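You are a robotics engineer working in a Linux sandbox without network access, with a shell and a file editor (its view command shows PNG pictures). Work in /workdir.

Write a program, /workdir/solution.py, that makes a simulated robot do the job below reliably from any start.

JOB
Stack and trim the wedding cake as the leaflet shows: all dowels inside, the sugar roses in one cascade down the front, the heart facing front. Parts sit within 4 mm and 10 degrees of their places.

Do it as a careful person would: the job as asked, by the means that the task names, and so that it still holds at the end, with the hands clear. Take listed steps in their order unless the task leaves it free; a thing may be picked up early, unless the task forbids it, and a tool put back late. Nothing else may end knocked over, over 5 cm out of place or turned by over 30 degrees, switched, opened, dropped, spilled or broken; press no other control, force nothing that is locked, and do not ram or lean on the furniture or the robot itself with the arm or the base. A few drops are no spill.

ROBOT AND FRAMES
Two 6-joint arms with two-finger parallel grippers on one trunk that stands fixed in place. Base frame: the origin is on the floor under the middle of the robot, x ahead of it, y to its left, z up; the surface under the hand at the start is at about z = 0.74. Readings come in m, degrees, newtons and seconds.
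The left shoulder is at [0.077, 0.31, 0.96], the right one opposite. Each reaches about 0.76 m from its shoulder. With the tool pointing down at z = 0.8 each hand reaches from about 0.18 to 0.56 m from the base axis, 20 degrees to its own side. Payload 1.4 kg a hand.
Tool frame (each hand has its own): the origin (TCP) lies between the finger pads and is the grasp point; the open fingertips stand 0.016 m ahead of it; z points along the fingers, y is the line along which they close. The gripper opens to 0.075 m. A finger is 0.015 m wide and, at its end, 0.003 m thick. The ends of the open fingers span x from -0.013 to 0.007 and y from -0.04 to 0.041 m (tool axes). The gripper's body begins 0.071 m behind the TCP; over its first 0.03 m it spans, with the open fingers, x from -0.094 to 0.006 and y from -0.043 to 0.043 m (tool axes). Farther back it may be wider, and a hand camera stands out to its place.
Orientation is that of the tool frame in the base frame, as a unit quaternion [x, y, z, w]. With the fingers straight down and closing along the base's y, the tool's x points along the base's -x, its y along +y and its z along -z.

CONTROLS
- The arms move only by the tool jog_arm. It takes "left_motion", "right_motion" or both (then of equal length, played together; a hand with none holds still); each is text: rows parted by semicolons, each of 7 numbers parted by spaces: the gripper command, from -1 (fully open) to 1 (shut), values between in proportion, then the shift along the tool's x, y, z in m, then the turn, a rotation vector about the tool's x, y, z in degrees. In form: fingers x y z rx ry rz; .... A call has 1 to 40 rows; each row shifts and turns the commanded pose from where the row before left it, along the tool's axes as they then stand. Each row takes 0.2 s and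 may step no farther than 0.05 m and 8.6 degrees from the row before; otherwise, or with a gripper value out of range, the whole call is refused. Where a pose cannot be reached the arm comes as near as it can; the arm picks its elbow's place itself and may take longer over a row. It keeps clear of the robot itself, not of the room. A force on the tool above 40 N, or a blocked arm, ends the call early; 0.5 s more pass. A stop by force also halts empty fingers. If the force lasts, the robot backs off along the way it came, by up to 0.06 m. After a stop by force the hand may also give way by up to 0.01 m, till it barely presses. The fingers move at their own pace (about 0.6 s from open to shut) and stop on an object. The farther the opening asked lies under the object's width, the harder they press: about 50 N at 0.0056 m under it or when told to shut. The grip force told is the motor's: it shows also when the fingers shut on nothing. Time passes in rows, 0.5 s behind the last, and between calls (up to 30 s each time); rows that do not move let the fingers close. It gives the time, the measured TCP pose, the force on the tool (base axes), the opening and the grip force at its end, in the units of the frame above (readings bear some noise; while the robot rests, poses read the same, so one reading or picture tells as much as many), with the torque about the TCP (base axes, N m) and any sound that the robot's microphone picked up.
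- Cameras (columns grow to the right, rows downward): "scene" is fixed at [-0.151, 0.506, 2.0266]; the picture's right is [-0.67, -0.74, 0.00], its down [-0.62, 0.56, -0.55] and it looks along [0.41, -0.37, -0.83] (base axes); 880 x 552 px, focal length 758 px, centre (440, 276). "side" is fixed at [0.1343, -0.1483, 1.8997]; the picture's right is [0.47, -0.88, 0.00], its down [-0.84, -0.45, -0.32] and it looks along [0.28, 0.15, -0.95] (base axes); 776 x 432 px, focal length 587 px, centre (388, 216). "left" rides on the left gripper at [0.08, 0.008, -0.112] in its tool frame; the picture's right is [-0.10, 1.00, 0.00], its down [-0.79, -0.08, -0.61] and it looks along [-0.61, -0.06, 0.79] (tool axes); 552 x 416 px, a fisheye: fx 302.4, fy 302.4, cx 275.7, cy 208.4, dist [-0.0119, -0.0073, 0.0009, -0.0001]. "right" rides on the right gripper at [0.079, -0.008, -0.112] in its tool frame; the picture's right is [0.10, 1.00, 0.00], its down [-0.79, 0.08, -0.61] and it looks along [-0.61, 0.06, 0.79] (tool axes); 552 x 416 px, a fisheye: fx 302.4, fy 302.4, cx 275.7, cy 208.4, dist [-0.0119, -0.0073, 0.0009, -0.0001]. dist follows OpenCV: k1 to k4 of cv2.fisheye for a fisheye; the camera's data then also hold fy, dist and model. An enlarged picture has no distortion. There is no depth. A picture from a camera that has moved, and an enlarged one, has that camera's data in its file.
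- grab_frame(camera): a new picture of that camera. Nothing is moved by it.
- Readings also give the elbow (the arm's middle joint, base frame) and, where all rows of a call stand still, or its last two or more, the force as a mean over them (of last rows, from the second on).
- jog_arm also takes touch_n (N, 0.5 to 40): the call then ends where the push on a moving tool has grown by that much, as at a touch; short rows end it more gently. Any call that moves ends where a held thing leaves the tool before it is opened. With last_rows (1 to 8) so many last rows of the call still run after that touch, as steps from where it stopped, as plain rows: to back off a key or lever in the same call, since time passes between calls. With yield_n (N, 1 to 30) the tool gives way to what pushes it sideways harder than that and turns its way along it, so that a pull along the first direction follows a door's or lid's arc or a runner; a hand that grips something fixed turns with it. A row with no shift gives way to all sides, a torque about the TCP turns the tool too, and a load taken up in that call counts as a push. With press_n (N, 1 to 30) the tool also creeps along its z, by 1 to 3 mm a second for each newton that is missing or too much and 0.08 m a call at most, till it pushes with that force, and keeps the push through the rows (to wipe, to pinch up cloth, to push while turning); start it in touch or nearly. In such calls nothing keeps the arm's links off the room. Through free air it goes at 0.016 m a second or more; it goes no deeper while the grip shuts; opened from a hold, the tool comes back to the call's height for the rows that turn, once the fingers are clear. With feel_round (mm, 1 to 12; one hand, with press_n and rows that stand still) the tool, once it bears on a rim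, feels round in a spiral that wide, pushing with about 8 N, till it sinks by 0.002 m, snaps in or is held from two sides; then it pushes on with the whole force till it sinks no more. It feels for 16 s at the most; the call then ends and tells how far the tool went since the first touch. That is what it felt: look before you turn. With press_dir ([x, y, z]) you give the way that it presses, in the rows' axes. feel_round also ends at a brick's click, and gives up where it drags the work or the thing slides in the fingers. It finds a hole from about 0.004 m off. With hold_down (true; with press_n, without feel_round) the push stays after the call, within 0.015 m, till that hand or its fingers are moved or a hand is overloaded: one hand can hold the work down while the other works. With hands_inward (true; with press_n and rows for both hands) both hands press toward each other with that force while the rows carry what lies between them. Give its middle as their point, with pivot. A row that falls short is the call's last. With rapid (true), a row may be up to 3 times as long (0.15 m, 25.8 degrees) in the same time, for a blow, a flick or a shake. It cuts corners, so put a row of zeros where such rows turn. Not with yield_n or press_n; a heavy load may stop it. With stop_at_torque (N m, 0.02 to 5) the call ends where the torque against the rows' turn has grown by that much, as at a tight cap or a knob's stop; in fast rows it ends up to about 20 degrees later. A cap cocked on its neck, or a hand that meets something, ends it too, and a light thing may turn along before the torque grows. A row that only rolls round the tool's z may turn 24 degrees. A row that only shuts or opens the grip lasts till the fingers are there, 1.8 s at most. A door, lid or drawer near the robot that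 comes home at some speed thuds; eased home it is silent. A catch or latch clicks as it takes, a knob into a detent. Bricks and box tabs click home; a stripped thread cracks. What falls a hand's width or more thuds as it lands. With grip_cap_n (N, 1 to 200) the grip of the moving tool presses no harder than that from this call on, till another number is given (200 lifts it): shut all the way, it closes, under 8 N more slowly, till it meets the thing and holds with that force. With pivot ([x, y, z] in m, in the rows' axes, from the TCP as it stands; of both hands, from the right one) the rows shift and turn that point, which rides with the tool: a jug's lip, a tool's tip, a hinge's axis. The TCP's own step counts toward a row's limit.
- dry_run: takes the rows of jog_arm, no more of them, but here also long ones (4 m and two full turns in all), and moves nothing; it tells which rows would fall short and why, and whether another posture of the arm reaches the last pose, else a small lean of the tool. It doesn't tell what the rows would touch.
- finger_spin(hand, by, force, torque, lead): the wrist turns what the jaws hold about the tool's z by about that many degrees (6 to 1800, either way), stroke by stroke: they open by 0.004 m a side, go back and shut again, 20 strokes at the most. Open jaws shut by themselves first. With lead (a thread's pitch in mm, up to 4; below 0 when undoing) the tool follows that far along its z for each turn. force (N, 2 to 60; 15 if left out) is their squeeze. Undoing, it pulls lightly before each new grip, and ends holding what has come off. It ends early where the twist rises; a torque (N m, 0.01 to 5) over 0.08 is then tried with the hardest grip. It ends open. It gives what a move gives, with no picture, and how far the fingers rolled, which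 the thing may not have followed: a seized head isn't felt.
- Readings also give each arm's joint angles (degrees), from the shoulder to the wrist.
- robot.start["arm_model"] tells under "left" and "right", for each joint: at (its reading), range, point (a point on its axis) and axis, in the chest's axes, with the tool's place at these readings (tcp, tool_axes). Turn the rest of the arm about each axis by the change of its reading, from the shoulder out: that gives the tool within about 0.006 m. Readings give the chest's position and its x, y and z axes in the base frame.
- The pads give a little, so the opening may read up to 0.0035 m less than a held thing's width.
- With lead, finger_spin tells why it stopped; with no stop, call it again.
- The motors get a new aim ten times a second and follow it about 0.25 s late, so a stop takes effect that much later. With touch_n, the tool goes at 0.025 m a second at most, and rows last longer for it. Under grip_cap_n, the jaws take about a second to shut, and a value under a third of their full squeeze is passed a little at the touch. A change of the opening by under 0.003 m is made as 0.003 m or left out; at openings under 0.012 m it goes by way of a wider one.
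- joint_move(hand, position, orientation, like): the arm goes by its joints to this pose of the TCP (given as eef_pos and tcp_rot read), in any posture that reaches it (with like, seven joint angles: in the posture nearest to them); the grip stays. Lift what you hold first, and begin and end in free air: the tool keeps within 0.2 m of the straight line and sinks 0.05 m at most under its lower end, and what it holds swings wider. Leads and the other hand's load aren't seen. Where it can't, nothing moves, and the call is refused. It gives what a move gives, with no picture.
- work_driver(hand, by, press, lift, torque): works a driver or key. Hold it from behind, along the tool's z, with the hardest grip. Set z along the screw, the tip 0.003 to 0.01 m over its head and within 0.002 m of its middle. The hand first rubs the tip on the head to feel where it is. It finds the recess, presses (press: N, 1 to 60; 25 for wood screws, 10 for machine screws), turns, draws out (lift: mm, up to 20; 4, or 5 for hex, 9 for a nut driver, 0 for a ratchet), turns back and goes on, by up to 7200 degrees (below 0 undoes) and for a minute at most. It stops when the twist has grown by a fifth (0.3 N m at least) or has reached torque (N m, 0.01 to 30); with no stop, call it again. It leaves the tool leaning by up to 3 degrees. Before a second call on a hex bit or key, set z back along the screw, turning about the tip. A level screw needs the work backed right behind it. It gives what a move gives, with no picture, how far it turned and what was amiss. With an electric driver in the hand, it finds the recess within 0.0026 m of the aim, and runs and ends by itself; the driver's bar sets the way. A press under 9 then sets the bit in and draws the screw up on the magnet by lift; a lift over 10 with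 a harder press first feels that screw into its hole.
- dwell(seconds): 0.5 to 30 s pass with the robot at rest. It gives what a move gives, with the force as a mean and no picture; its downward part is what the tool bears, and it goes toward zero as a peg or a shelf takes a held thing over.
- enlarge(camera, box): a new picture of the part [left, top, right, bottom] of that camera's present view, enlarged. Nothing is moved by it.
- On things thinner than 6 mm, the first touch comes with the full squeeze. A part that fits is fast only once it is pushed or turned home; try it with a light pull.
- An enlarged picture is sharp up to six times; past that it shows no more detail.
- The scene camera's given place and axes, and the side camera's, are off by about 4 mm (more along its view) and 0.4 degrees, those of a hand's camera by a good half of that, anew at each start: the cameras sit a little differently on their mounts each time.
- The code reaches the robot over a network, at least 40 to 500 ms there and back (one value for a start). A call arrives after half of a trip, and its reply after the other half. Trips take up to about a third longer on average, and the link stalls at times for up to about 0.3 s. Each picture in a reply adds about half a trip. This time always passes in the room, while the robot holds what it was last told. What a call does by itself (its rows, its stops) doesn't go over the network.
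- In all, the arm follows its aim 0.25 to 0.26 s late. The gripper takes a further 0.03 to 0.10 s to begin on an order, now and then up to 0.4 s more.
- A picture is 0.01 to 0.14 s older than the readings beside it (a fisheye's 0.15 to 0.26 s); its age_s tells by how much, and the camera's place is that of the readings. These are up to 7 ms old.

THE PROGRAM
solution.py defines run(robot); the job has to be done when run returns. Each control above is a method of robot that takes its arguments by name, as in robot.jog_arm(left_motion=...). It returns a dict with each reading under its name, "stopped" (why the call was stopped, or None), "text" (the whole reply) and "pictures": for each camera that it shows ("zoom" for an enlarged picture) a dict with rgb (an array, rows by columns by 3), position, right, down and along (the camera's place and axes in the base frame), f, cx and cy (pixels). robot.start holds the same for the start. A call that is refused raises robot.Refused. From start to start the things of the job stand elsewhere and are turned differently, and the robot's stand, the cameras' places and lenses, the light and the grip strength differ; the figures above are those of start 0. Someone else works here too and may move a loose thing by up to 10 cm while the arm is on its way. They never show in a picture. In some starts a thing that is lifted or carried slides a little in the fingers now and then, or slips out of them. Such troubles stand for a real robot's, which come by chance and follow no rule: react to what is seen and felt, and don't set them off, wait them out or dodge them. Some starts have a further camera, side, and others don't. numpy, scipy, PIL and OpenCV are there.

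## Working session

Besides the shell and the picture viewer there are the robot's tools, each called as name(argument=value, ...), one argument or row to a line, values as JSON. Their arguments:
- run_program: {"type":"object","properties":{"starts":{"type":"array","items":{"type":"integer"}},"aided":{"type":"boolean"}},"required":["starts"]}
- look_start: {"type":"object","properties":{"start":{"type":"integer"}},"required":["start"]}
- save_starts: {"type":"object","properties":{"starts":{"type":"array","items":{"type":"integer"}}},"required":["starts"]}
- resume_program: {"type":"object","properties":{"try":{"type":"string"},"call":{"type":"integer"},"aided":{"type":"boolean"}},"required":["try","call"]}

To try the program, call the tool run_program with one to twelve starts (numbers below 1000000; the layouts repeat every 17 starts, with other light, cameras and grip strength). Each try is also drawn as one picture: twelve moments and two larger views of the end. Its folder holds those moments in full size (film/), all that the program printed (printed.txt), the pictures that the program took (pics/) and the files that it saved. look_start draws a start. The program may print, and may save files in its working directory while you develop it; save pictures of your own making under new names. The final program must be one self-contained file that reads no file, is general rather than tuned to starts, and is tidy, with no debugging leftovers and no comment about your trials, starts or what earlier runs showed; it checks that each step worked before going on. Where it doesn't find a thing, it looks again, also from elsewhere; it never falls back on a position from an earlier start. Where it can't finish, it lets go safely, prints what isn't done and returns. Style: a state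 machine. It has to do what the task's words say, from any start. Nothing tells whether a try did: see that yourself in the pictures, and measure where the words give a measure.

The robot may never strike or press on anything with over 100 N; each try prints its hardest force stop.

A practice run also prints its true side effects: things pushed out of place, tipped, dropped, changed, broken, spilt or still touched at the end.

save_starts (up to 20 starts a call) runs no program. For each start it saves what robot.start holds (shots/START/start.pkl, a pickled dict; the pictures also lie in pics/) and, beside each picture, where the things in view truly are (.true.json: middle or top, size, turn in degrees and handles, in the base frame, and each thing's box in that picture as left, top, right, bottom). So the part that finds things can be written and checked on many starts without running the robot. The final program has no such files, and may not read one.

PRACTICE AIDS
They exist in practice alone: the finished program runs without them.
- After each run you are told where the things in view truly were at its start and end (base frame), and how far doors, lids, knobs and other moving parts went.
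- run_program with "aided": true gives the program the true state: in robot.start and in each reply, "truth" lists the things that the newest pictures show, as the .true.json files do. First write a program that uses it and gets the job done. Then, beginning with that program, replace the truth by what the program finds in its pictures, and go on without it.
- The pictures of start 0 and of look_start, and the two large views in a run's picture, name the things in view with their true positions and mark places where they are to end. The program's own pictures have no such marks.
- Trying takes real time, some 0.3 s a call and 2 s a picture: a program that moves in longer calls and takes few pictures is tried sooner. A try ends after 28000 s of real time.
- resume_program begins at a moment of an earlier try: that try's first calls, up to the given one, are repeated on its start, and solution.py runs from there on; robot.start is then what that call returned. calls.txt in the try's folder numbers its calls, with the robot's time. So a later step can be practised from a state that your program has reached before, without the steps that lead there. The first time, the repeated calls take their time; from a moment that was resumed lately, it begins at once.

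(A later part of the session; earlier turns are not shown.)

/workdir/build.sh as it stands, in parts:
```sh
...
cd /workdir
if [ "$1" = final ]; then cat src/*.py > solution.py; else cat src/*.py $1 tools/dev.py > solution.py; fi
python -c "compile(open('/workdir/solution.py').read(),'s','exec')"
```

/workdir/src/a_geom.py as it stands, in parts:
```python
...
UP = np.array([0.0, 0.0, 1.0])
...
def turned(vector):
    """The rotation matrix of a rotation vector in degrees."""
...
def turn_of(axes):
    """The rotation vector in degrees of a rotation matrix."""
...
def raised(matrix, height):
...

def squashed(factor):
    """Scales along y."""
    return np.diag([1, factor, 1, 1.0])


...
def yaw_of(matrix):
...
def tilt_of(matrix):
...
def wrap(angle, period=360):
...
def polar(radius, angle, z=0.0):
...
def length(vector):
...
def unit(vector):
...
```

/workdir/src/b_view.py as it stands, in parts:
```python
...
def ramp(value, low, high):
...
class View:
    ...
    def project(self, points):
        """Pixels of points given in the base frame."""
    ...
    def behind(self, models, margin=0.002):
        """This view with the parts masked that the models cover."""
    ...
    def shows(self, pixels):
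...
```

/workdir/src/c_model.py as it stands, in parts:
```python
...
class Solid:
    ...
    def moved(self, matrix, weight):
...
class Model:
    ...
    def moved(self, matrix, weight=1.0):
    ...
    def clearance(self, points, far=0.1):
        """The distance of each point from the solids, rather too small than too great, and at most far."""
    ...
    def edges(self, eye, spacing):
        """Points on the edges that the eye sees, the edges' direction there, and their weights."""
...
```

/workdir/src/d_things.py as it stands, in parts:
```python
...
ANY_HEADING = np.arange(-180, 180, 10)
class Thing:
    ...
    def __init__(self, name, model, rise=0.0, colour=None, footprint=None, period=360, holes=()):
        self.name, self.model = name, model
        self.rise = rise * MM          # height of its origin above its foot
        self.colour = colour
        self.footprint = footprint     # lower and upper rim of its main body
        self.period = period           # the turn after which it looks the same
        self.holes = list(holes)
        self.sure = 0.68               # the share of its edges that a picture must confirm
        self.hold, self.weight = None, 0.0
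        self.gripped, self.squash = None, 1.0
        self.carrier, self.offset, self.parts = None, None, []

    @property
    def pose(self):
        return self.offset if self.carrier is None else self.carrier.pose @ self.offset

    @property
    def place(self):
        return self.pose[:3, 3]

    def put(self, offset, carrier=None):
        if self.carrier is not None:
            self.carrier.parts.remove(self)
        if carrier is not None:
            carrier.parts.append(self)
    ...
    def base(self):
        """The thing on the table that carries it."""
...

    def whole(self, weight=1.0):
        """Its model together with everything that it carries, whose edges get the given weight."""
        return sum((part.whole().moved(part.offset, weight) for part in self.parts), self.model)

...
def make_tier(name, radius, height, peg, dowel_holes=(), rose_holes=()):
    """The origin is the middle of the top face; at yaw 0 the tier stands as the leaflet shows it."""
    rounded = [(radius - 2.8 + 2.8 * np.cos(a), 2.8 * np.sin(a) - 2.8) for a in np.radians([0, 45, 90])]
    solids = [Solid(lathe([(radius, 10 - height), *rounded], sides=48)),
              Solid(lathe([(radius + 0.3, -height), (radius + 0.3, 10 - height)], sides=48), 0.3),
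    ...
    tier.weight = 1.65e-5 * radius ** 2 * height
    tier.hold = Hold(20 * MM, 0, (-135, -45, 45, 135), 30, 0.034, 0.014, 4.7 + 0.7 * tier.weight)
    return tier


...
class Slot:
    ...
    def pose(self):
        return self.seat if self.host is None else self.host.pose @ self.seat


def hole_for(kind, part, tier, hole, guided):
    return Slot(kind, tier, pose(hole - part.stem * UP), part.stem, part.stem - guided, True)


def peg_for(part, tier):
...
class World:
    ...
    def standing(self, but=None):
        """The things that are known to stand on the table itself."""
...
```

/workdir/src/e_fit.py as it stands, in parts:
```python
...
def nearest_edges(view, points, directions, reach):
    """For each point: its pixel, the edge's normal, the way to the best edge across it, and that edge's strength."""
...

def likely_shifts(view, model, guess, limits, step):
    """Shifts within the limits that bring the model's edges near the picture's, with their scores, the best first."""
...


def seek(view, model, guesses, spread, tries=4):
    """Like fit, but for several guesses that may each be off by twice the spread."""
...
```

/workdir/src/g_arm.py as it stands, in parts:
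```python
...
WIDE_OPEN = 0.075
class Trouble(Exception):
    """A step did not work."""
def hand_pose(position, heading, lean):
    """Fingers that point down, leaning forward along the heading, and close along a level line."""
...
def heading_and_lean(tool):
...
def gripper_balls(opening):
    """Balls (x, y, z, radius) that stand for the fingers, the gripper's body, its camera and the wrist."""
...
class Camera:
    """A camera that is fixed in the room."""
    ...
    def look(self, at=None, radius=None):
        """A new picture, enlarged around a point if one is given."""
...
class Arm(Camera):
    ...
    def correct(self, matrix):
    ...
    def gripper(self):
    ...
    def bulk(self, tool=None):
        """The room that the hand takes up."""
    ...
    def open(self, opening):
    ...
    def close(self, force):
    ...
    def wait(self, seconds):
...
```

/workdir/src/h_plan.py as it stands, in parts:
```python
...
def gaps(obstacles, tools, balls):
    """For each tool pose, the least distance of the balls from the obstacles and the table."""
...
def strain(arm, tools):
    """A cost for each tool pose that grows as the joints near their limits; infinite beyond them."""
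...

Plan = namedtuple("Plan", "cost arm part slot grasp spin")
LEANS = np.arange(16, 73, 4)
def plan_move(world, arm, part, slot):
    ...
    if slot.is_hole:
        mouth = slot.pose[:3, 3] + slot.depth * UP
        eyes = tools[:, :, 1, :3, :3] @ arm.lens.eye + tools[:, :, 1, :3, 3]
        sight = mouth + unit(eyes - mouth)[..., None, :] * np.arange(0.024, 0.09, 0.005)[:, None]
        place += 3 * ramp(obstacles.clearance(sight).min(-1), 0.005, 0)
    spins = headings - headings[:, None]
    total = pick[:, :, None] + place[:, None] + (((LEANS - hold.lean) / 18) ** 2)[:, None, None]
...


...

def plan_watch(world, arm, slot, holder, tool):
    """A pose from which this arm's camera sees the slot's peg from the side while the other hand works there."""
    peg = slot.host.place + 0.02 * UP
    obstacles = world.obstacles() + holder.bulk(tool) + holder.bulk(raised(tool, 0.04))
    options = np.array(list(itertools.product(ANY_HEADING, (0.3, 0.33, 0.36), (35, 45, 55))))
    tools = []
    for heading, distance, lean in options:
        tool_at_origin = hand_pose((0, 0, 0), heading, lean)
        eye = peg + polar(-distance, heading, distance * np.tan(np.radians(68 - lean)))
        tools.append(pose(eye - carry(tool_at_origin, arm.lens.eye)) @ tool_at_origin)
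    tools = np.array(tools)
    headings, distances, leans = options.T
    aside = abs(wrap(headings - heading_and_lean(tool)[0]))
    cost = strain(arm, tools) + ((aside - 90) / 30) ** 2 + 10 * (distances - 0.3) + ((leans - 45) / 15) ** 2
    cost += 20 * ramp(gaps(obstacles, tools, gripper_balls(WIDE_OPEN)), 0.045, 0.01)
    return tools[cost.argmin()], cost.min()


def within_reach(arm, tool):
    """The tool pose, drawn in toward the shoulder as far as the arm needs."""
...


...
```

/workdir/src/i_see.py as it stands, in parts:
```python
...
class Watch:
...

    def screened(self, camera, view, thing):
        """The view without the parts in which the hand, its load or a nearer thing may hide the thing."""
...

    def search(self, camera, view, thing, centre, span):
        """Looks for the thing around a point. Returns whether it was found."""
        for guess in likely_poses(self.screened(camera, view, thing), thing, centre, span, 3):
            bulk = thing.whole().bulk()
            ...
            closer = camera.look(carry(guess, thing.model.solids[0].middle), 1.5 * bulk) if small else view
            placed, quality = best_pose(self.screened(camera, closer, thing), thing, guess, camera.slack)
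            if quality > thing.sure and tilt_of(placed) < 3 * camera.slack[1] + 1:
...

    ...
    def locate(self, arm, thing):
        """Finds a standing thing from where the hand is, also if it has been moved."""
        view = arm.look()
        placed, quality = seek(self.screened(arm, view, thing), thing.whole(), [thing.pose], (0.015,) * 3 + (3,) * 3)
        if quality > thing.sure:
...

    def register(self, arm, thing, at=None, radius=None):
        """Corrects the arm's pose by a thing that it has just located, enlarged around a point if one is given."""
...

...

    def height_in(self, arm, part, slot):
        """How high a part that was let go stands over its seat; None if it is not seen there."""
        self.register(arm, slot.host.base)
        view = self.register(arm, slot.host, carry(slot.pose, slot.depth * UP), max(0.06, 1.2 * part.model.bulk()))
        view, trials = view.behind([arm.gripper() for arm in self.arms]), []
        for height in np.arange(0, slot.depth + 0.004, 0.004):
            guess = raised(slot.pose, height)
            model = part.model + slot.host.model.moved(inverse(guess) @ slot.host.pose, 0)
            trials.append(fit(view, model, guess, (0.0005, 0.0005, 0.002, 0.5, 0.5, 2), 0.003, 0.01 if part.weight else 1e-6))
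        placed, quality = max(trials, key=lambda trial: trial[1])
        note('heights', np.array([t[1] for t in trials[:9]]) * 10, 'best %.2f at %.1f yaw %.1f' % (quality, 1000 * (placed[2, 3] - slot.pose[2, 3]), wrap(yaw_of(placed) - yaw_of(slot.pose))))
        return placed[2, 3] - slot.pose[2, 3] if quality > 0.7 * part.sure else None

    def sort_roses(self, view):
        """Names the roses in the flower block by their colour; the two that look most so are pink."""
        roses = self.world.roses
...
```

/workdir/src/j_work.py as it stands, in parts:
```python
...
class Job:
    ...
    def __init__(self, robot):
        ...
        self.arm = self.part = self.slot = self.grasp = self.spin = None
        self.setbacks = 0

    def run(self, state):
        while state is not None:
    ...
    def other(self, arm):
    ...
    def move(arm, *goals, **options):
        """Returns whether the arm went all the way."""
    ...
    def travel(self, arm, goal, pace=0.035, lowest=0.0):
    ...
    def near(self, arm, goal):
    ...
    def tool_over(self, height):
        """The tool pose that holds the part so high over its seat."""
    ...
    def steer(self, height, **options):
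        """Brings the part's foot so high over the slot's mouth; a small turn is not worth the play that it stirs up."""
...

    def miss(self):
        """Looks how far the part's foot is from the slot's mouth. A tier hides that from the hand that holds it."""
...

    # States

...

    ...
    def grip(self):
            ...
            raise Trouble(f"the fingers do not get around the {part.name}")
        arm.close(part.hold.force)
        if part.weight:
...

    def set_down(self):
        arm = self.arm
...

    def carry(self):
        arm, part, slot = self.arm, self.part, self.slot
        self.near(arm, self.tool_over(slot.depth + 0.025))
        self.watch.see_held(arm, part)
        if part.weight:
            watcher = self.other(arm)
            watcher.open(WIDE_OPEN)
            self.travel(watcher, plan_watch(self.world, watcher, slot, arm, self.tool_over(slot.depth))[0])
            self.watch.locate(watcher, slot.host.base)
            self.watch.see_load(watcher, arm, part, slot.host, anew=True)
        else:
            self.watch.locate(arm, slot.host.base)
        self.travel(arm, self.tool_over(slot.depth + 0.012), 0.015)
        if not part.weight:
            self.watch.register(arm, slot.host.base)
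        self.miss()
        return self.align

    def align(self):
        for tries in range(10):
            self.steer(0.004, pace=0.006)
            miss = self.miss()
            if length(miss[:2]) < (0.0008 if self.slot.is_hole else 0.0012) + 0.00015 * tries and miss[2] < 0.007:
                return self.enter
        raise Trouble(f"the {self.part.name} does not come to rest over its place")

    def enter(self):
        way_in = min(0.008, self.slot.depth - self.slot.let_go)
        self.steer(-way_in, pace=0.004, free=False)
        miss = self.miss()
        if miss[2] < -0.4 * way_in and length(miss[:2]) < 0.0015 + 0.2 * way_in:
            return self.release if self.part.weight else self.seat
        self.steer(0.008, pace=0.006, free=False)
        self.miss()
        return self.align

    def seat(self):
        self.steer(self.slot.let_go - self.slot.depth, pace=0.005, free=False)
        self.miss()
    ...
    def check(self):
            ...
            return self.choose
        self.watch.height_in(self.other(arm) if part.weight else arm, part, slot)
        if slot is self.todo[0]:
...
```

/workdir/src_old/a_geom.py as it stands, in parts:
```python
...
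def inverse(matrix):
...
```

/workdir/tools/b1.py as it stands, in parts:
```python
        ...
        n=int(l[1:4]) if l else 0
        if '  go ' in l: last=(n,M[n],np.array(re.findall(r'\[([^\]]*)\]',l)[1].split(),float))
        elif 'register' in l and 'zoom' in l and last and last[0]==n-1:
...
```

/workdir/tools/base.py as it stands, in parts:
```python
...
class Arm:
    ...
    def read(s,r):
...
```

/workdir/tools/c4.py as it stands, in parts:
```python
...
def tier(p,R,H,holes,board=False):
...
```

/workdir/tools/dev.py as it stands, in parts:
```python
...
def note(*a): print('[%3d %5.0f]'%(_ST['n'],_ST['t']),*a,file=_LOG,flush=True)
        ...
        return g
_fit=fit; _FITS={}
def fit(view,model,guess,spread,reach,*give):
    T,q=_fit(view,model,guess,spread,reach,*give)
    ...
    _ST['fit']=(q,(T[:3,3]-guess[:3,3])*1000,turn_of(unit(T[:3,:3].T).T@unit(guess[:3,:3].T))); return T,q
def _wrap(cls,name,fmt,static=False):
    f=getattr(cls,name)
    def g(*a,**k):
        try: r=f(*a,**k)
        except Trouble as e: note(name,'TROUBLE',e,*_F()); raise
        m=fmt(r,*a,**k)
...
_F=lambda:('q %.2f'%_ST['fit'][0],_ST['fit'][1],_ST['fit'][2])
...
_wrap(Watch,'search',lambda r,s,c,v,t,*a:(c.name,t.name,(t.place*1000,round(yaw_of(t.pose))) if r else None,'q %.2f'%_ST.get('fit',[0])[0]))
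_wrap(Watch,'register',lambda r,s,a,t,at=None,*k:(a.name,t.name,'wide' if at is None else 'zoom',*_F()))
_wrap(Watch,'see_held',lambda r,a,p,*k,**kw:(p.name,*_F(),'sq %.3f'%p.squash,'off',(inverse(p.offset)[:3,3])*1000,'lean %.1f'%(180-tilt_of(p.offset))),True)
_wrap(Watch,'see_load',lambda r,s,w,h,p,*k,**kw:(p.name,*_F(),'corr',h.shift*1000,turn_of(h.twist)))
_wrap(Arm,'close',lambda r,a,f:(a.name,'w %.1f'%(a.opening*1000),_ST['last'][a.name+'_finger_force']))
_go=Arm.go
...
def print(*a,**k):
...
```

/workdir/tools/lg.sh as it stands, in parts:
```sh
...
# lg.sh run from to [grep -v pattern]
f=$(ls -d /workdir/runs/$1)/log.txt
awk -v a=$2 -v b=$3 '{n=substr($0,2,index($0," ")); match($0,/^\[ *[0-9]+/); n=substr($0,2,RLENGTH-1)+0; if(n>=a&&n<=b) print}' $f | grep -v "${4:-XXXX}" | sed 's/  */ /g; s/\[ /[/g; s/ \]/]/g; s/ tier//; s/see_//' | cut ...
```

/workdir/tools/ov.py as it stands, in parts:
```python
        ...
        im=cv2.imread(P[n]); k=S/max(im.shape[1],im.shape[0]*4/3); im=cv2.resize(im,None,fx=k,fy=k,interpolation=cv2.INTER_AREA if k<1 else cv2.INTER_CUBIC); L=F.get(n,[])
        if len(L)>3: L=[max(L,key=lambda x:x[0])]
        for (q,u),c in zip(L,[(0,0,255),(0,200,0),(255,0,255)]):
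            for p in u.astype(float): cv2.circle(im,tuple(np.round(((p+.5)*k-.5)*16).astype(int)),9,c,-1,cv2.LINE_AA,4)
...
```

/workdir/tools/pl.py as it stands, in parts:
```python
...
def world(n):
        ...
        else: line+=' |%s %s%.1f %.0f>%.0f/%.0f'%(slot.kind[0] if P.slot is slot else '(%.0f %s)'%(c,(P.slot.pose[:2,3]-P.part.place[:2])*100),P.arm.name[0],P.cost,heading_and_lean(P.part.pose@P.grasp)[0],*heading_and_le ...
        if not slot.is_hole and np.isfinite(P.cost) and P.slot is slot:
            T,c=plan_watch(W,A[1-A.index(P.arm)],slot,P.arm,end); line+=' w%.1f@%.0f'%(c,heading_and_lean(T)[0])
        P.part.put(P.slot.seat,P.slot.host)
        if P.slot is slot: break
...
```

```bash
cd /workdir && mkdir -p src_old/v21 && cp src/*.py tools/dev.py src_old/v21/ && python - <<'E'
import re
def sub(path, old, new, count=1):
    s=open(path).read(); assert old in s, (path, old[:60]); open(path,'w').write(s.replace(old,new,count))
def between(path, a, b, new):
    s=open(path).read(); i=s.index(a); j=s.index(b,i) if b else len(s); open(path,'w').write(s[:i]+new+s[j:])

sub('src/a_geom.py','def squashed(','''def nudged(matrix, change):
    """Shifted by the first three numbers, and turned about its own origin by the next three (base axes)."""
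    return pose(matrix[:3, 3] + change[:3], turned(change[3:6]) @ matrix[:3, :3])


def squashed(''')

between('src/e_fit.py','def fit(','def likely_shifts','''def edge_table(view, model, placed, slopes, window, scale):
    """A row for each point on the model's visible edges: the way in pixels to the picture's edge, that edge's
    strength, the point's weight, the window, and how far each of the slopes of the pose moves the point that way."""
    local, directions, weights = model.edges(carry(inverse(placed), view.eye), 5 / scale)
    shown = np.flatnonzero(view.shows(view.project(carry(placed, local)))) if len(local) else []
    if len(shown) < 10:
        return np.zeros((0, 4 + len(slopes)))
    points = carry(placed, local[shown])
    pixels, normal, offset, strength = nearest_edges(view, points, directions[shown] @ placed[:3, :3].T, window)
    slide = np.stack([((view.project(points + 1e-5 * axis) - pixels) * normal).sum(1) for axis in np.eye(3)], 1) / 1e-5
    rates = np.stack([(carry(slope, local[shown]) * slide).sum(1) for slope in slopes], 1)
    return np.c_[offset, strength, weights[shown], np.full(len(shown), window), rates]


def adjust(sights, place, spread, reach):
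    """Finds the values with which the edges of some models lie on those of the pictures.

    sights: pairs of a view and a model. place(values): the pose of each of the models.
    spread: how far each value may be from zero.
    reach: how far from the models' edges the pictures are searched at first, in metres.
    Returns the values, and for each sight the share of the visible edges that the picture confirms.
    """
    spread, values = np.array(spread, float), np.zeros(len(spread))
    scales = np.array([view.f / length(view.eye - carry(placed, model.solids[0].middle))
                       for (view, model), placed in zip(sights, place(values))])
    widest = np.clip(reach * scales, 3, 60)
    for windows in [*np.geomspace(widest, 3, 1 + int(2.5 * np.log(widest.max() / 3))).round().astype(int), [3] * len(sights)]:
        poses = np.array(place(values))
        slopes = np.stack([(place(values + 1e-3 * step) - poses) / 1e-3 for step in np.diag(spread)], 1)
        tables = [edge_table(*sight, *details) for sight, *details in zip(sights, poses, slopes, windows, scales)]
        table, step = np.vstack(tables), np.zeros(len(spread))
        (offset, strength, weights, window), rates = table[:, :4].T, table[:, 4:]
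        for width in np.geomspace(window, np.maximum(0.7, window / 5), 6):
            trust = 0.25 * weights * strength / (width + (offset - rates @ step) ** 2 / width) ** 2
            step = np.linalg.solve(rates.T @ (rates * trust[:, None]) + np.eye(len(step)), rates.T @ (trust * offset) - values / spread)
        values = values + step * spread
    confirmed = [(table[:, 1] > 0.15) & (abs(table[:, 0] - table[:, 4:] @ step) < max(1.0, 0.0003 * scale))
                 for table, scale in zip(tables, scales)]
    return values, np.array([table[:, 2] @ good / (table[:, 2].sum() + 3) for table, good in zip(tables, confirmed)])


def fit(view, model, guess, spread, reach):
    """Moves one model from a guess, which may be off by the spread (three shifts, three turns), onto one picture."""
    values, qualities = adjust([(view, model)], lambda values: [nudged(guess, values)], spread, reach)
    return nudged(guess, values), qualities[0]


''')

between('src/i_see.py','    def register(','    def height_in','''    def register(self, arm, thing):
        """Corrects the arm's pose by a thing that it has just located."""
        placed, quality = fit(self.screened(arm, arm.look(), thing), thing.whole(), thing.pose, (0.004,) * 3 + (1.0,) * 3, 0.005)
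        if quality < 0.75 * thing.sure:
            raise Trouble(f"the {thing.name} is not in sight")
        arm.correct(thing.pose @ inverse(placed))

    def see_together(self, holder, watcher, part, close=True):
        """Corrects the poses of both arms, and the part's place in the fingers, by how both see it over the cake."""
        at, radius = part.foot + 0.25 * part.height * UP, max(0.7 * part.height, 0.05, 1.7 * part.radius)
        views = [arm.look(at, radius) if close and not (part.weight and arm is holder) else arm.look() for arm in (holder, watcher)]
        bare = [view.behind([arm.gripper() for arm in self.arms], 0.001) for view in views]
        cake, tool, centre = self.world.large.placed(), holder.pose, pose(at)
        spread = (0.002,) * 3 + (0.7,) * 3 if close else (0.004,) * 3 + (2.0,) * 3

        def settle(grip):
            held = part.model.moved(part.offset)
            sights = [(self.screened(view, self.world.large, held.moved(tool @ grip)), cake) for view in views]
            sights += [(view, held + cake.moved(inverse(tool @ grip), 0)) for view in bare]

            def changes(values):
                return (nudged(tool, values) @ inverse(tool), nudged(centre, values[6:]) @ inverse(centre),
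                        nudged(grip, values[12:]) @ squashed(1 + values[18]))

            def place(values):
                hand, eye, grasp = changes(values)
                return [inverse(hand), inverse(eye), tool @ grasp, inverse(eye) @ hand @ tool @ grasp]

            slip = (0.0015, 0.0005, 0.0015, 1, 3, 1, 0.02 if part.weight else 1e-6)
            values, qualities = adjust(sights, place, (*spread, 0.002, 0.002, 0.002, 0.3, 0.3, 0.3, *slip), 0.004 if close else 0.008)
            return qualities, changes(values)

        qualities, found = settle(squashed(part.squash))
        if qualities[2:].min() < part.sure:
            side = copy.copy(bare[1])
            side.move(inverse(tool))
            pivots = [pose(axes=turned([0, angle, 0])) @ squashed(part.squash) for angle in (0, -6, 6, -12, 12, -20, 20, -30, 30)]
            trial = settle(seek(side, part.model.moved(part.offset), pivots, (0.008, 0.0005, 0.008, 1, 5, 1))[0])
            note('SEEK', qualities * 10, trial[0] * 10)
            if trial[0].sum() > qualities.sum() + 0.15:
                qualities, found = trial
        _ST['both'] = qualities, found  # note(
        if qualities.min() < 0.6 * part.sure:
            raise Trouble(f"the {part.name} is not seen over the cake")
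        holder.correct(found[0])
        watcher.correct(found[1])
        part.squash = length(found[2][:3, 1])
        part.put(found[2] @ squashed(1 / part.squash) @ part.offset, holder)

''')
between('src/i_see.py','    def screened(','    def search','''    def screened(self, view, thing, load=None):
        """The view without the parts in which a hand, its load or a nearer thing may hide the thing."""
        distance = np.inf if thing.offset is None else length((thing.base.place - view.eye)[:2])
        models = [other.placed() for other in self.world.standing(thing.base)
                  if length((other.place - view.eye)[:2]) < distance and other is not self.world.leaflet]
        loads = [load] if load else [part.model.moved(part.offset).moved(arm.pose @ squashed(part.squash))
                                     for arm in self.arms for part in arm.parts]
        return view.behind(models + loads + [arm.gripper() for arm in self.arms])

''')
s=open('src/i_see.py').read()
s=s.replace('self.screened(camera, view','self.screened(view').replace('self.screened(camera, closer','self.screened(closer').replace('self.screened(arm, view','self.screened(view').replace('self.screened(arm, arm.look()','self.screened(arm.look()')
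open('src/i_see.py','w').write(s)
between('src/i_see.py','    def height_in','    def sort_roses','''    def height_in(self, arm, part, slot):
        """How high a part that was let go stands over its seat, and how well the picture confirms that."""
        cake = self.world.large
        view = arm.look(slot.mouth, max(0.06, 1.7 * part.radius))
        view.move(cake.pose @ inverse(fit(self.screened(view, cake), cake.whole(), cake.pose, (0.002,) * 3 + (0.3,) * 3, 0.004)[0]))
        view, trials = view.behind([arm.gripper() for arm in self.arms]), []
        for height in np.arange(0, slot.depth + 0.004, 0.004):
            guess = raised(slot.pose, height)
            model = part.model + slot.host.model.moved(inverse(guess) @ slot.host.pose, 0)
            trials.append(fit(view, model, guess, (0.0005, 0.0005, 0.002, 0.5, 0.5, 2), 0.003))
        placed, quality = max(trials, key=lambda trial: trial[1])
        note('heights', np.array([t[1] for t in trials[:9]]) * 10, 'best %.2f at %.1f yaw %.1f' % (quality, 1000 * (placed[2, 3] - slot.pose[2, 3]), wrap(yaw_of(placed) - yaw_of(slot.pose))))
        return placed[2, 3] - slot.pose[2, 3], quality

''')

sub('src/d_things.py','''    def whole(self''','''    @property
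    def radius(self):
        return length(self.model.solids[0].points[:, :2]).max()

    def whole(self''')
sub('src/d_things.py','self.gripped, self.squash = None, 1.0','self.squash = 1.0              # the share of its width that the grip leaves to a soft thing')
sub('src/d_things.py','''        return self.seat if self.host is None else self.host.pose @ self.seat
''','''        return self.seat if self.host is None else self.host.pose @ self.seat

    @property
    def mouth(self):
        """Where the part's foot begins to go in: the top of the hole or the tip of the peg."""
        return self.pose[:3, 3] + self.depth * UP if self.is_hole else self.host.place + self.depth * UP
''')
sub('src/d_things.py','0.034, 0.014, 4.7 + 0.7 * tier.weight)','0.034, 0.014, 5)')
sub('src/h_plan.py','''        mouth = slot.pose[:3, 3] + slot.depth * UP
        eyes = tools[:, :, 1, :3, :3] @ arm.lens.eye + tools[:, :, 1, :3, 3]
        sight = mouth + unit(eyes - mouth)[..., None, :] * np.arange(0.024, 0.09, 0.005)[:, None]
        place += 3 * ramp(obstacles.clearance(sight).min(-1), 0.005, 0)
''','''        place += 3 * shade(obstacles, slot.mouth, tools[:, :, 1, :3, :3] @ arm.lens.eye + tools[:, :, 1, :3, 3])
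''')
sub('src/h_plan.py','''Plan = namedtuple''','''def shade(obstacles, point, eyes):
    """From 0 to 1: how much the obstacles stand between each eye and a point on a surface."""
    sight = point + unit(eyes - point)[..., None, :] * np.arange(0.024, 0.14, 0.005)[:, None]
    return ramp(obstacles.clearance(sight).min(-1), 0.005, 0)


Plan = namedtuple''')
between('src/h_plan.py','def plan_watch','def within_reach','''def plan_watch(world, arm, slot, holder, tool):
    """A pose from which this arm's camera sees the slot from the side while the other hand works there."""
    options = np.array(list(itertools.product(ANY_HEADING, (0.27, 0.3, 0.33, 0.36), (35, 45, 55))))
    headings, distances, leans = options.T
    eyes = slot.mouth + polar(-distances, headings, distances * np.tan(np.radians(68 - leans)))
    tools = np.array([hand_pose(eye, heading, lean) @ pose(-arm.lens.eye) for eye, heading, lean in zip(eyes, headings, leans)])
    aside = wrap(heading_and_lean(tool)[0] - headings) * np.sign(arm.root[1])
    obstacles = world.obstacles()
    cost = strain(arm, tools) + ((aside - 85) / 25) ** 2 + 10 * abs(distances - 0.3) + ((leans - 45) / 15) ** 2
    cost += 8 * shade(obstacles, slot.mouth + 0.002 * UP, eyes)
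    cost += 20 * ramp(gaps(obstacles + holder.bulk(tool) + holder.bulk(raised(tool, 0.04)), tools, gripper_balls(WIDE_OPEN)), 0.045, 0.01)
    return tools[cost.argmin()], cost.min()


''')

J='src/j_work.py'
between(J,'    def miss(self)','    # States','''    def miss(self, close=True):
        """Looks with both hands how far the part's foot is from the slot's mouth."""
        part, slot = self.part, self.slot
        self.watch.see_together(self.arm, self.other(self.arm), part, close)
        miss = part.foot - slot.mouth
        note('miss', miss * 1000, 'tilt %.1f yaw %.1f' % (tilt_of(part.pose), wrap(yaw_of(part.pose) - yaw_of(slot.pose) - self.spin)))
        return miss

    def squeeze(self):
        """Closes the fingers; on a soft part they press harder step by step, till it gives as much as it can without a dent."""
        arm, hold = self.arm, self.part.hold
        for force in np.arange(hold.force, hold.force + 8, 0.7):
            arm.close(force)
            if not self.part.weight:
                return
            arm.wait(1)
            if arm.opening < hold.width + 0.0001:
                return

''')
between(J,'        arm.close(part.hold.force)','    def set_down','''        self.squeeze()
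        if arm.opening < 0.7 * part.hold.width:
            raise Trouble(f"the fingers have missed the {part.name}")
        offset = inverse(arm.pose) @ part.pose
        offset[1, 3] -= (offset @ self.grasp)[1, 3]
        part.put(offset, arm)
        arm.load, part.squash = part.weight, arm.opening / 0.0168 if part.weight else 1.0
        self.move(arm, raised(arm.pose, 0.012 if self.slot.host is None else 0.03), pace=0.01, free=False)
        return self.set_down if self.slot.host is None else self.carry

''')
between(J,'    def carry(self)','    def seat','''    def carry(self):
        arm, watcher, slot = self.arm, self.other(self.arm), self.slot
        self.near(arm, self.tool_over(slot.depth + 0.025))
        self.watch.locate(arm, self.world.large)
        watcher.open(WIDE_OPEN)
        self.travel(watcher, plan_watch(self.world, watcher, slot, arm, self.tool_over(slot.depth))[0])
        self.watch.locate(watcher, self.world.large)
        self.miss(close=False)
        self.travel(arm, self.tool_over(slot.depth + 0.012), 0.015)
        self.miss(close=False)
        self.miss()
        self.entries = 0
        return self.align

    def align(self):
        for tries in range(10):
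            self.steer(0.004, pace=0.006)
            miss = self.miss()
            if length(miss[:2]) < (0.0008 if self.slot.is_hole else 0.001) + 0.0001 * tries and miss[2] < 0.007:
                return self.enter
        raise Trouble(f"the {self.part.name} does not come to rest over its place")

    def enter(self):
        way_in = min(0.008, self.slot.depth - self.slot.let_go)
        self.steer(-way_in, pace=0.004, free=False)
        miss = self.miss()
        if self.part.weight and miss[2] < 0.0005 and length(miss[:2]) < 0.0018:
            return self.release
        if miss[2] < -0.4 * way_in and length(miss[:2]) < 0.0015 + 0.2 * way_in:
            return self.seat
        self.entries += 1
        if self.entries > 4:
            raise Trouble(f"the {self.part.name} does not go in")
        self.steer(0.008, pace=0.006, free=False)
        self.miss()
        return self.align

''')
sub(J,'self.watch.height_in(self.other(arm) if part.weight else arm, part, slot)','self.watch.height_in(self.other(arm), part, slot)')
sub(J,'self.setbacks = 0\n\n    def run','self.setbacks = self.entries = 0\n\n    def run')

D='tools/dev.py'
between(D,'_fit=fit;','def _wrap','''_fit=fit; _adjust=adjust; _FITS={}
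def adjust(sights,place,spread,reach):
    v,Q=_adjust(sights,place,spread,reach)
    for (view,model),T,q in zip(sights,place(v),Q):
        eye=carry(inverse(T),view.eye); X=model.edges(eye,5*length(eye-model.solids[0].middle)/view.f)[0]
        if len(X):
            u=view.project(carry(T,X)); _FITS.setdefault(getattr(view,'n',0),[]).append((q,u[view.shows(u)].astype(np.float16),len(sights)))
    return v,Q
def fit(view,model,guess,spread,reach):
    T,q=_fit(view,model,guess,spread,reach)
    _ST['fit']=(q,(T[:3,3]-guess[:3,3])*1000,turn_of(unit(T[:3,:3].T).T@unit(guess[:3,:3].T))); return T,q
_look=Camera.look
def _l(c,*a):
    v=_look(c,*a); v.n=_ST['n']; return v
Camera.look=_l
''')
between(D,"_wrap(Watch,'register'","_wrap(Arm,'close'",'''_wrap(Watch,'register',lambda r,s,a,t:(a.name,t.name,*_F()))
_wrap(Watch,'see_together',lambda r,s,h,w,p,*k:('q',(_ST['both'][0]*100).astype(int),'sq %.3f'%p.squash,'off',(inverse(p.offset)[:3,3])*1000,'lean %.1f'%(180-tilt_of(p.offset)),'H',turn_of(_ST['both'][1][0][:3,:3])))
''')
sub(D,"note(name,'TROUBLE',e,*_F())","note(name,'TROUBLE',e,*(_F() if name!='see_together' else [_ST['both'][0]*10]))")
sub('tools/ov.py',"""        if len(L)>3: L=[max(L,key=lambda x:x[0])]
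        for (q,u),c in""","""        if any(l[2:]>(1,) for l in L): L=[l for l in L if l[2]>1][-2:]
        if len(L)>3: L=[max(L,key=lambda x:x[0])]
        L=[l[:2] for l in L]
        for (q,u),c in""")
between('tools/pl.py',"        if not slot.is_hole and np","        P.part.put",'''        if np.isfinite(P.cost) and P.slot.host is not None:
            T,c=plan_watch(W,A[1-A.index(P.arm)],P.slot,P.arm,end); line+=' w%.0f@%.0f'%(c,abs(heading_and_lean(T)[0]-heading_and_lean(end)[0]))
''')
E
./build.sh && head -12 tools/s1.py | cut -c1-200; nproc; (for i in 0 1 2 3; do python tools/pl.py $(seq $i 4 16) > my/pl$i.txt 2>&1 & done; wait); cat my/pl[0-3].txt | sort -n | sed 's/ [-0-9]*>[-0-9/]*//g'
```

```text
exec(open('/workdir/tools/v2.py').read())
from lay import truth
def true_poses(n):
    T=truth(n); o={}
    for t in T:
        c=np.array(t['centre']); nm=t['name']
        for k,key in (('large','large'),('medium','medium'),('small','small'),('heart','heart'),('flower block','block')):
            if k in nm: o[key]=(c,t['yaw']+90)
    D=[t for t in T if 'long' in t['name']]
    if len(D)==4: o['rack']=(np.mean([t['centre'] for t in D],0)-polar(0.025,D[0]['yaw']+90),D[0]['yaw']+90)
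    return o
if __name__=='__main__':
2
 0 l0.3 w0@80 l0.0 w1@70 l0.0 w0@80 l0.0 w0@80 |(inf [0. 0.]) l0.6 |m l0.5 w0@85 l2.0 w0@80 r1.5 w0@90 l1.2 w0@90 |s r0.0 w0@85 |b r3.2 w2@60 |p r1.4 w1@80 |b r0.9 w0@80 |p r1.1 w0@80 |b r0.8 w0@90 |h r2.3 w1@100 49s
 1 l0.0 w0@80 l0.0 w0@90 l0.0 w0@90 l0.0 w0@90 |m l2.0 w2@55 l1.7 w0@80 l1.5 w0@80 l1.3 w0@90 |s l0.3 w0@85 |b l1.0 w0@90 |p l0.9 w0@90 |b l1.1 w0@80 |p r1.3 w1@80 |b r0.8 w0@90 |(4 [0. 0.]) r1.1 |h r1.1 w1@100 53s
 2 l0.3 w0@80 l0.0 w1@70 l0.0 w0@80 l0.0 w0@80 |m r0.0 w0@85 l2.0 w0@80 r1.4 w0@90 l1.2 w0@90 |s r0.2 w0@85 |b r3.2 w2@60 |p r1.4 w1@80 |b r0.9 w0@80 |p r1.1 w0@80 |b r0.8 w0@90 |h r3.9 w1@100 63s
 3 l0.0 w0@80 l0.0 w1@70 l0.0 w0@80 l0.0 w0@90 |(inf [0. 0.]) l0.5 |m r0.2 w0@85 l1.7 w0@80 r1.3 w0@90 l1.2 w0@90 |s r0.1 w0@85 |b r3.4 w2@60 |p r1.5 w1@80 |b r1.0 w0@80 |p r1.1 w0@80 |b r0.8 w0@90 |h r2.6 w1@100 49s
 4 l0.3 w0@80 l0.0 w1@70 l0.0 w0@80 l0.0 w0@80 |m r0.4 w0@85 l2.0 w0@80 r1.4 w0@90 l1.2 w0@90 |s r0.0 w0@85 |b r3.2 w2@60 |p r1.4 w1@80 |b r0.9 w0@80 |p r1.2 w0@80 |b r1.0 w0@90 |h r3.9 w1@100 65s
 5 l0.3 w0@80 l0.0 w1@70 l0.0 w0@80 l0.0 w0@80 |m l1.0 w0@85 l2.0 w0@80 r1.5 w0@90 l1.2 w0@90 |s r0.2 w0@85 |b r3.2 w2@60 |p r1.4 w1@80 |b r0.9 w0@80 |p r1.1 w0@80 |b r0.9 w0@90 |h r2.9 w1@100 40s
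 6 l0.0 w0@80 l0.0 w1@70 l0.0 w0@80 l0.0 w0@90 |m l0.2 w0@85 l1.7 w0@80 l1.4 w1@90 l1.2 w0@90 |s r0.2 w0@85 |b r5.1 w3@60 |p r1.6 w1@70 |b r1.0 w0@80 |p r1.2 w0@80 |b r0.8 w0@90 |h r4.4 w1@100 88s
 7 l0.0 w0@80 l0.0 w0@100 l0.0 w0@90 l0.0 w0@90 |(4 [0. 0.]) l0.4 |m l0.2 w0@85 l1.7 w0@80 l1.5 w1@100 l1.2 w0@90 |s r0.1 w0@85 |b l2.4 w0@90 |p l1.3 w0@90 |b r1.1 w1@80 |p r1.2 w0@80 |b r0.8 w0@90 |h r1.0 w1@100 46s
 8 l0.3 w0@80 l0.0 w1@70 l0.0 w0@80 l0.0 w0@80 |m r0.1 w0@85 l2.0 w0@80 l2.1 w0@90 l1.2 w0@90 |s r0.5 w0@85 |b r3.2 w2@60 |p r1.4 w1@80 |b r0.9 w0@80 |p r1.1 w0@80 |b r0.8 w0@90 |h r4.0 w1@100 66s
 9 l0.0 w0@80 l0.0 w1@70 l0.0 w0@80 l0.0 w0@80 |(inf [0. 0.]) l1.1 |m l0.3 w0@85 l1.7 w0@80 r1.4 w0@90 l1.2 w0@90 |s r0.2 w0@85 |b r5.1 w3@50 |p r1.5 w1@70 |b r1.0 w0@80 |p r1.1 w0@80 |b r0.8 w0@90 |h r4.3 w1@100 93s
10 l0.0 w0@80 l0.0 w0@100 l0.0 w0@90 l0.0 w0@90 |m l2.1 w0@85 l1.7 w0@80 l1.5 w1@100 l1.2 w0@90 |s r0.2 w0@85 |b l1.3 w0@90 |p l0.9 w0@90 |b r1.1 w1@80 |p r1.2 w0@80 |b r0.8 w0@90 |h r1.1 w1@100 47s
11 l0.3 w0@80 l0.0 w1@70 l0.0 w0@80 l0.0 w0@80 |(inf [-2. -8.]) l1.3 |m r0.3 w0@85 l2.0 w0@80 r1.4 w0@90 l1.2 w0@90 |s r0.2 w0@85 |b r3.2 w2@60 |p r1.4 w1@80 |b r0.9 w0@80 |p r1.1 w0@80 |b r0.8 w0@90 |h r3.1 w1@100 86s
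12 l0.3 w0@80 l0.0 w1@70 l0.0 w0@80 l0.0 w0@80 |(inf [-6.  2.]) l1.0 |m r0.3 w0@85 l2.0 w0@80 r1.7 w0@90 l1.2 w0@90 |s r0.3 w0@85 |b r3.2 w2@60 |p r1.4 w1@80 |b r0.9 w0@80 |p r1.1 w0@80 |b r0.8 w0@90 |h r2.4 w1@100 51s
13 l0.0 w0@80 l0.0 w1@70 l0.0 w0@80 l0.0 w0@90 |(4 [0. 0.]) r0.9 |m r0.2 w0@85 l1.7 w0@80 l1.4 w1@90 l1.2 w0@90 |s r0.1 w0@85 |b l2.7 w0@90 |p l1.2 w0@80 |b r1.0 w0@80 |p r1.2 w0@80 |b r0.8 w0@90 |h r2.1 w1@100 52s
14 l0.0 w0@80 l0.0 w1@70 l0.0 w0@80 l0.0 w0@80 |m l0.4 w0@85 l1.7 w0@80 l1.6 w1@80 l1.2 w0@90 |s r8.5 w0@85 |b r5.1 w3@50 |p r1.5 w1@70 |b r1.0 w0@80 |p r1.2 w0@80 |b r0.8 w0@90 |h r1.9 w1@100 51s
15 l0.1 w0@80 l0.0 w1@100 l0.0 w0@80 l0.0 w0@80 |m l0.4 w0@85 l1.8 w0@80 l1.5 w0@80 l1.2 w0@90 |s l0.3 w0@85 |b l1.3 w0@90 |p l1.1 w0@80 |b r1.0 w0@80 |p r1.1 w0@80 |b r0.8 w0@90 |h r7.7 w0@100 62s
16 l0.0 w0@80 l0.0 w1@100 l0.0 w0@80 l0.0 w0@80 |(inf [0. 0.]) l0.7 |m l0.3 w0@85 l1.7 w0@80 l1.5 w0@90 l1.2 w0@90 |s r0.2 w0@85 |b l6.3 w0@90 |p r1.5 w1@70 |b r1.0 w0@80 |p r1.2 w0@80 |b r0.8 w0@90 |h l1.7 w1@100 23s
```

run_program(
  starts=[102],
)

```text
start 102: the program ran to its end; ended at 854 s after 725 calls; force stops 0; side effects: sugar rose is still touched; picture: runs/031_start102/film.png
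truly, at the start (base frame, m): long dowel middle [0.578, 0.251, 0.786], turned -82.0 degrees; long dowel middle [0.585, 0.202, 0.786], turned -82.0 degrees; long dowel middle [0.592, 0.152, 0.786], turned -82.0 degrees; long dowel middle [0.599, 0.103, 0.786], turned -82.0 degrees; medium cake tier middle [0.388, 0.21, 0.786], turned 90.0 degrees; short dowel middle [0.532, 0.219, 0.777], turned -82.0 degrees; short dowel middle [0.539, 0.17, 0.777], turned -82.0 degrees; short dowel middle [0.546, 0.12, 0.777], turned -82.0 degrees; small cake tier middle [0.375, -0.352, 0.78], turned -147.0 degrees; blue sugar rose middle [0.599, -0.29, 0.775], turned -96.0 degrees; pink sugar rose middle [0.592, -0.349, 0.775], turned -96.0 degrees; blue sugar rose middle [0.586, -0.409, 0.775], turned -96.0 degrees; pink sugar rose middle [0.542, -0.314, 0.775], turned -96.0 degrees; blue sugar rose middle [0.535, -0.373, 0.775], turned -96.0 degrees; heart topper middle [0.457, -0.537, 0.78], turned 138.0 degrees; sugar flower block middle [0.565, -0.346, 0.754], turned -96.0 degrees
truly, at the end (base frame, m): long dowel middle [0.481, -0.132, 0.812], turned -135.0 degrees; long dowel middle [0.482, -0.068, 0.812], turned -116.0 degrees; long dowel middle [0.417, -0.132, 0.812], turned -122.0 degrees; long dowel middle [0.417, -0.067, 0.812], turned -109.0 degrees; medium cake tier middle [0.45, -0.1, 0.896], turned -90.0 degrees; short dowel middle [0.478, -0.098, 0.883], turned -105.0 degrees; short dowel middle [0.436, -0.074, 0.883], turned -135.0 degrees; short dowel middle [0.436, -0.125, 0.883], turned -47.0 degrees; small cake tier middle [0.449, -0.1, 0.952], turned -89.0 degrees; blue sugar rose middle [0.34, -0.126, 0.924], turned -102.0 degrees; pink sugar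 rose middle [0.372, -0.062, 0.847], turned -113.0 degrees; blue sugar rose middle [0.585, -0.409, 0.775], turned -96.0 degrees; pink sugar rose middle [0.541, -0.314, 0.775], turned -96.0 degrees; blue sugar rose middle [0.402, -0.027, 0.847], turned -130.0 degrees; heart topper middle [0.457, -0.537, 0.78], turned 138.0 degrees; large cake tier middle [0.45, -0.1, 0.81], turned -90.0 degrees
In step 'carry': the blue rose is not seen over the cake.
In step 'carry': the blue rose is not seen over the cake.
In step 'carry': the blue rose is not seen over the cake.
In step 'seat': the blue rose is not seen over the cake.
In step 'enter': the blue rose is not seen over the cake.
In step 'seat': the blue rose is not seen over the cake.
In step 'carry': the blue rose is not seen over the cake.
Not done: blue rose on the large tier, pink rose on the medium tier, blue rose on the medium tier, heart on the small tier.
```

```bash
cd /workdir && cat > tools/sm.py <<'E'
"""sm.py run : one line per part"""
import sys,re,glob
for run in sorted(sum((glob.glob('/workdir/runs/'+a) for a in sys.argv[1:]),[])):
    print('#',run.split('/')[-1]); cur=None; out=[]
    def flush():
        if cur: print('%s %s %s n%d e%d q%s %s'%(cur['n'],cur['plan'],cur['last'],cur['miss'],cur['enter'],'/'.join(map(str,cur['q'])),' '.join(cur['x'])))
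    for l in open(run+'/log.txt'):
        m=re.match(r'\[ *(\d+) +(\d+)\] *(.*)',l)
        if not m: continue
        n,t,s=m.groups()
        if s.startswith('plan '):
            flush(); w=s.split(); cur=dict(n=n,plan=w[0 +1][:2]+w[2][:1]+('' if 'True' in s else '*')+' '+('L' if ' left' in s else 'R'),miss=0,enter=0,q=[99]*4,x=[],last='')
        if cur is None:
            if 'PRINT' in s: print(s)
            continue
        if s.startswith('miss '): cur['miss']+=1; cur['last']=re.sub(r' +',' ',s[5:]).replace('[ ','[').replace('tilt ','t').replace('yaw ','y')
        if s=='===== enter': cur['enter']+=1
        if s.startswith('see_together q'):
            q=list(map(int,re.search(r'\[([^\]]*)\]',s).group(1).split())); cur['q']=[min(a,b) for a,b in zip(cur['q'],q)]
        if s.startswith('SEEK'): cur['seek']=cur.get('seek',0)+1; cur['x']=[x for x in cur['x'] if not x.startswith('seek')]+['seek%d'%cur['seek']]
        if s.startswith('heights'): cur['x'].append('h'+'@'.join(re.search(r'best (\S+) at (\S+)',s).groups()))
        if s.startswith(('PRINT','SOUND','STOP')): cur['x'].append('<%s %s>'%(n,s[5:75].strip()))
    flush()
E
python tools/sm.py 031_start102 | cut -c1-260
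```

```text
# 031_start102
11 lod L [-0.2 0.3 -33.2] t1.1 y-0.1 n8 e1 q95/87/81/88 h0.15@56.2
52 lod L [-0.4 0.6 -29.4] t0.8 y-0.2 n6 e1 q95/91/90/87 h0.35@2.9
88 lod L [-0.2 0.6 -29. ] t0.4 y-1.1 n6 e1 q95/87/87/77 h0.29@16.4
124 lod L [0.6 -0.1 -28.6] t0.5 y-0.6 n12 e1 q89/93/90/77 h0.62@0.8
178 met* L  n0 e0 q99/99/99/99 
204 met L [0.6 -1.1 -0.8] t0.8 y-0.1 n7 e1 q63/87/92/72 h0.73@-0.3
252 shd L [-0.1 -0. -20.9] t1.5 y0.7 n7 e1 q90/89/83/60 seek1 h0.62@0.9
291 shd R [0.2 -0.1 -27.1] t0.9 y-0.2 n12 e1 q77/90/56/65 seek3 h0.27@4.3
349 shd L [-0.1 -0.1 -28.2] t0.5 y0.4 n8 e1 q77/81/62/65 seek2 h0.15@19.9
391 smt R [-0.4 0.4 -1.8] t0.4 y-0.2 n6 e1 q63/87/87/89 h0.95@0.1
437 blr R [-0.1 -0.4 -17.9] t0.6 y0.7 n13 e1 q77/81/61/43 <459 In step 'carry': the blue rose is not seen over the cake.> <470 In step 'carry': the blue rose is not seen over the cake.> <481 In step 'carry': the blue rose is not seen over the cake.> seek8 h0.6
518 pir R [-0.7 -0.5 -19. ] t1.7 y-0.8 n12 e1 q58/53/60/41 seek3 h0.51@2.4
574 blr R [1.1 2.3 -3.9] t2.7 y-0.6 n35 e4 q58/48/55/45 <631 In step 'seat': the blue rose is not seen over the cake.> <686 In step 'enter': the blue rose is not seen over the cake.> <717 In step 'seat': the blue rose is not seen over the cake.> seek9 <725 In 
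```

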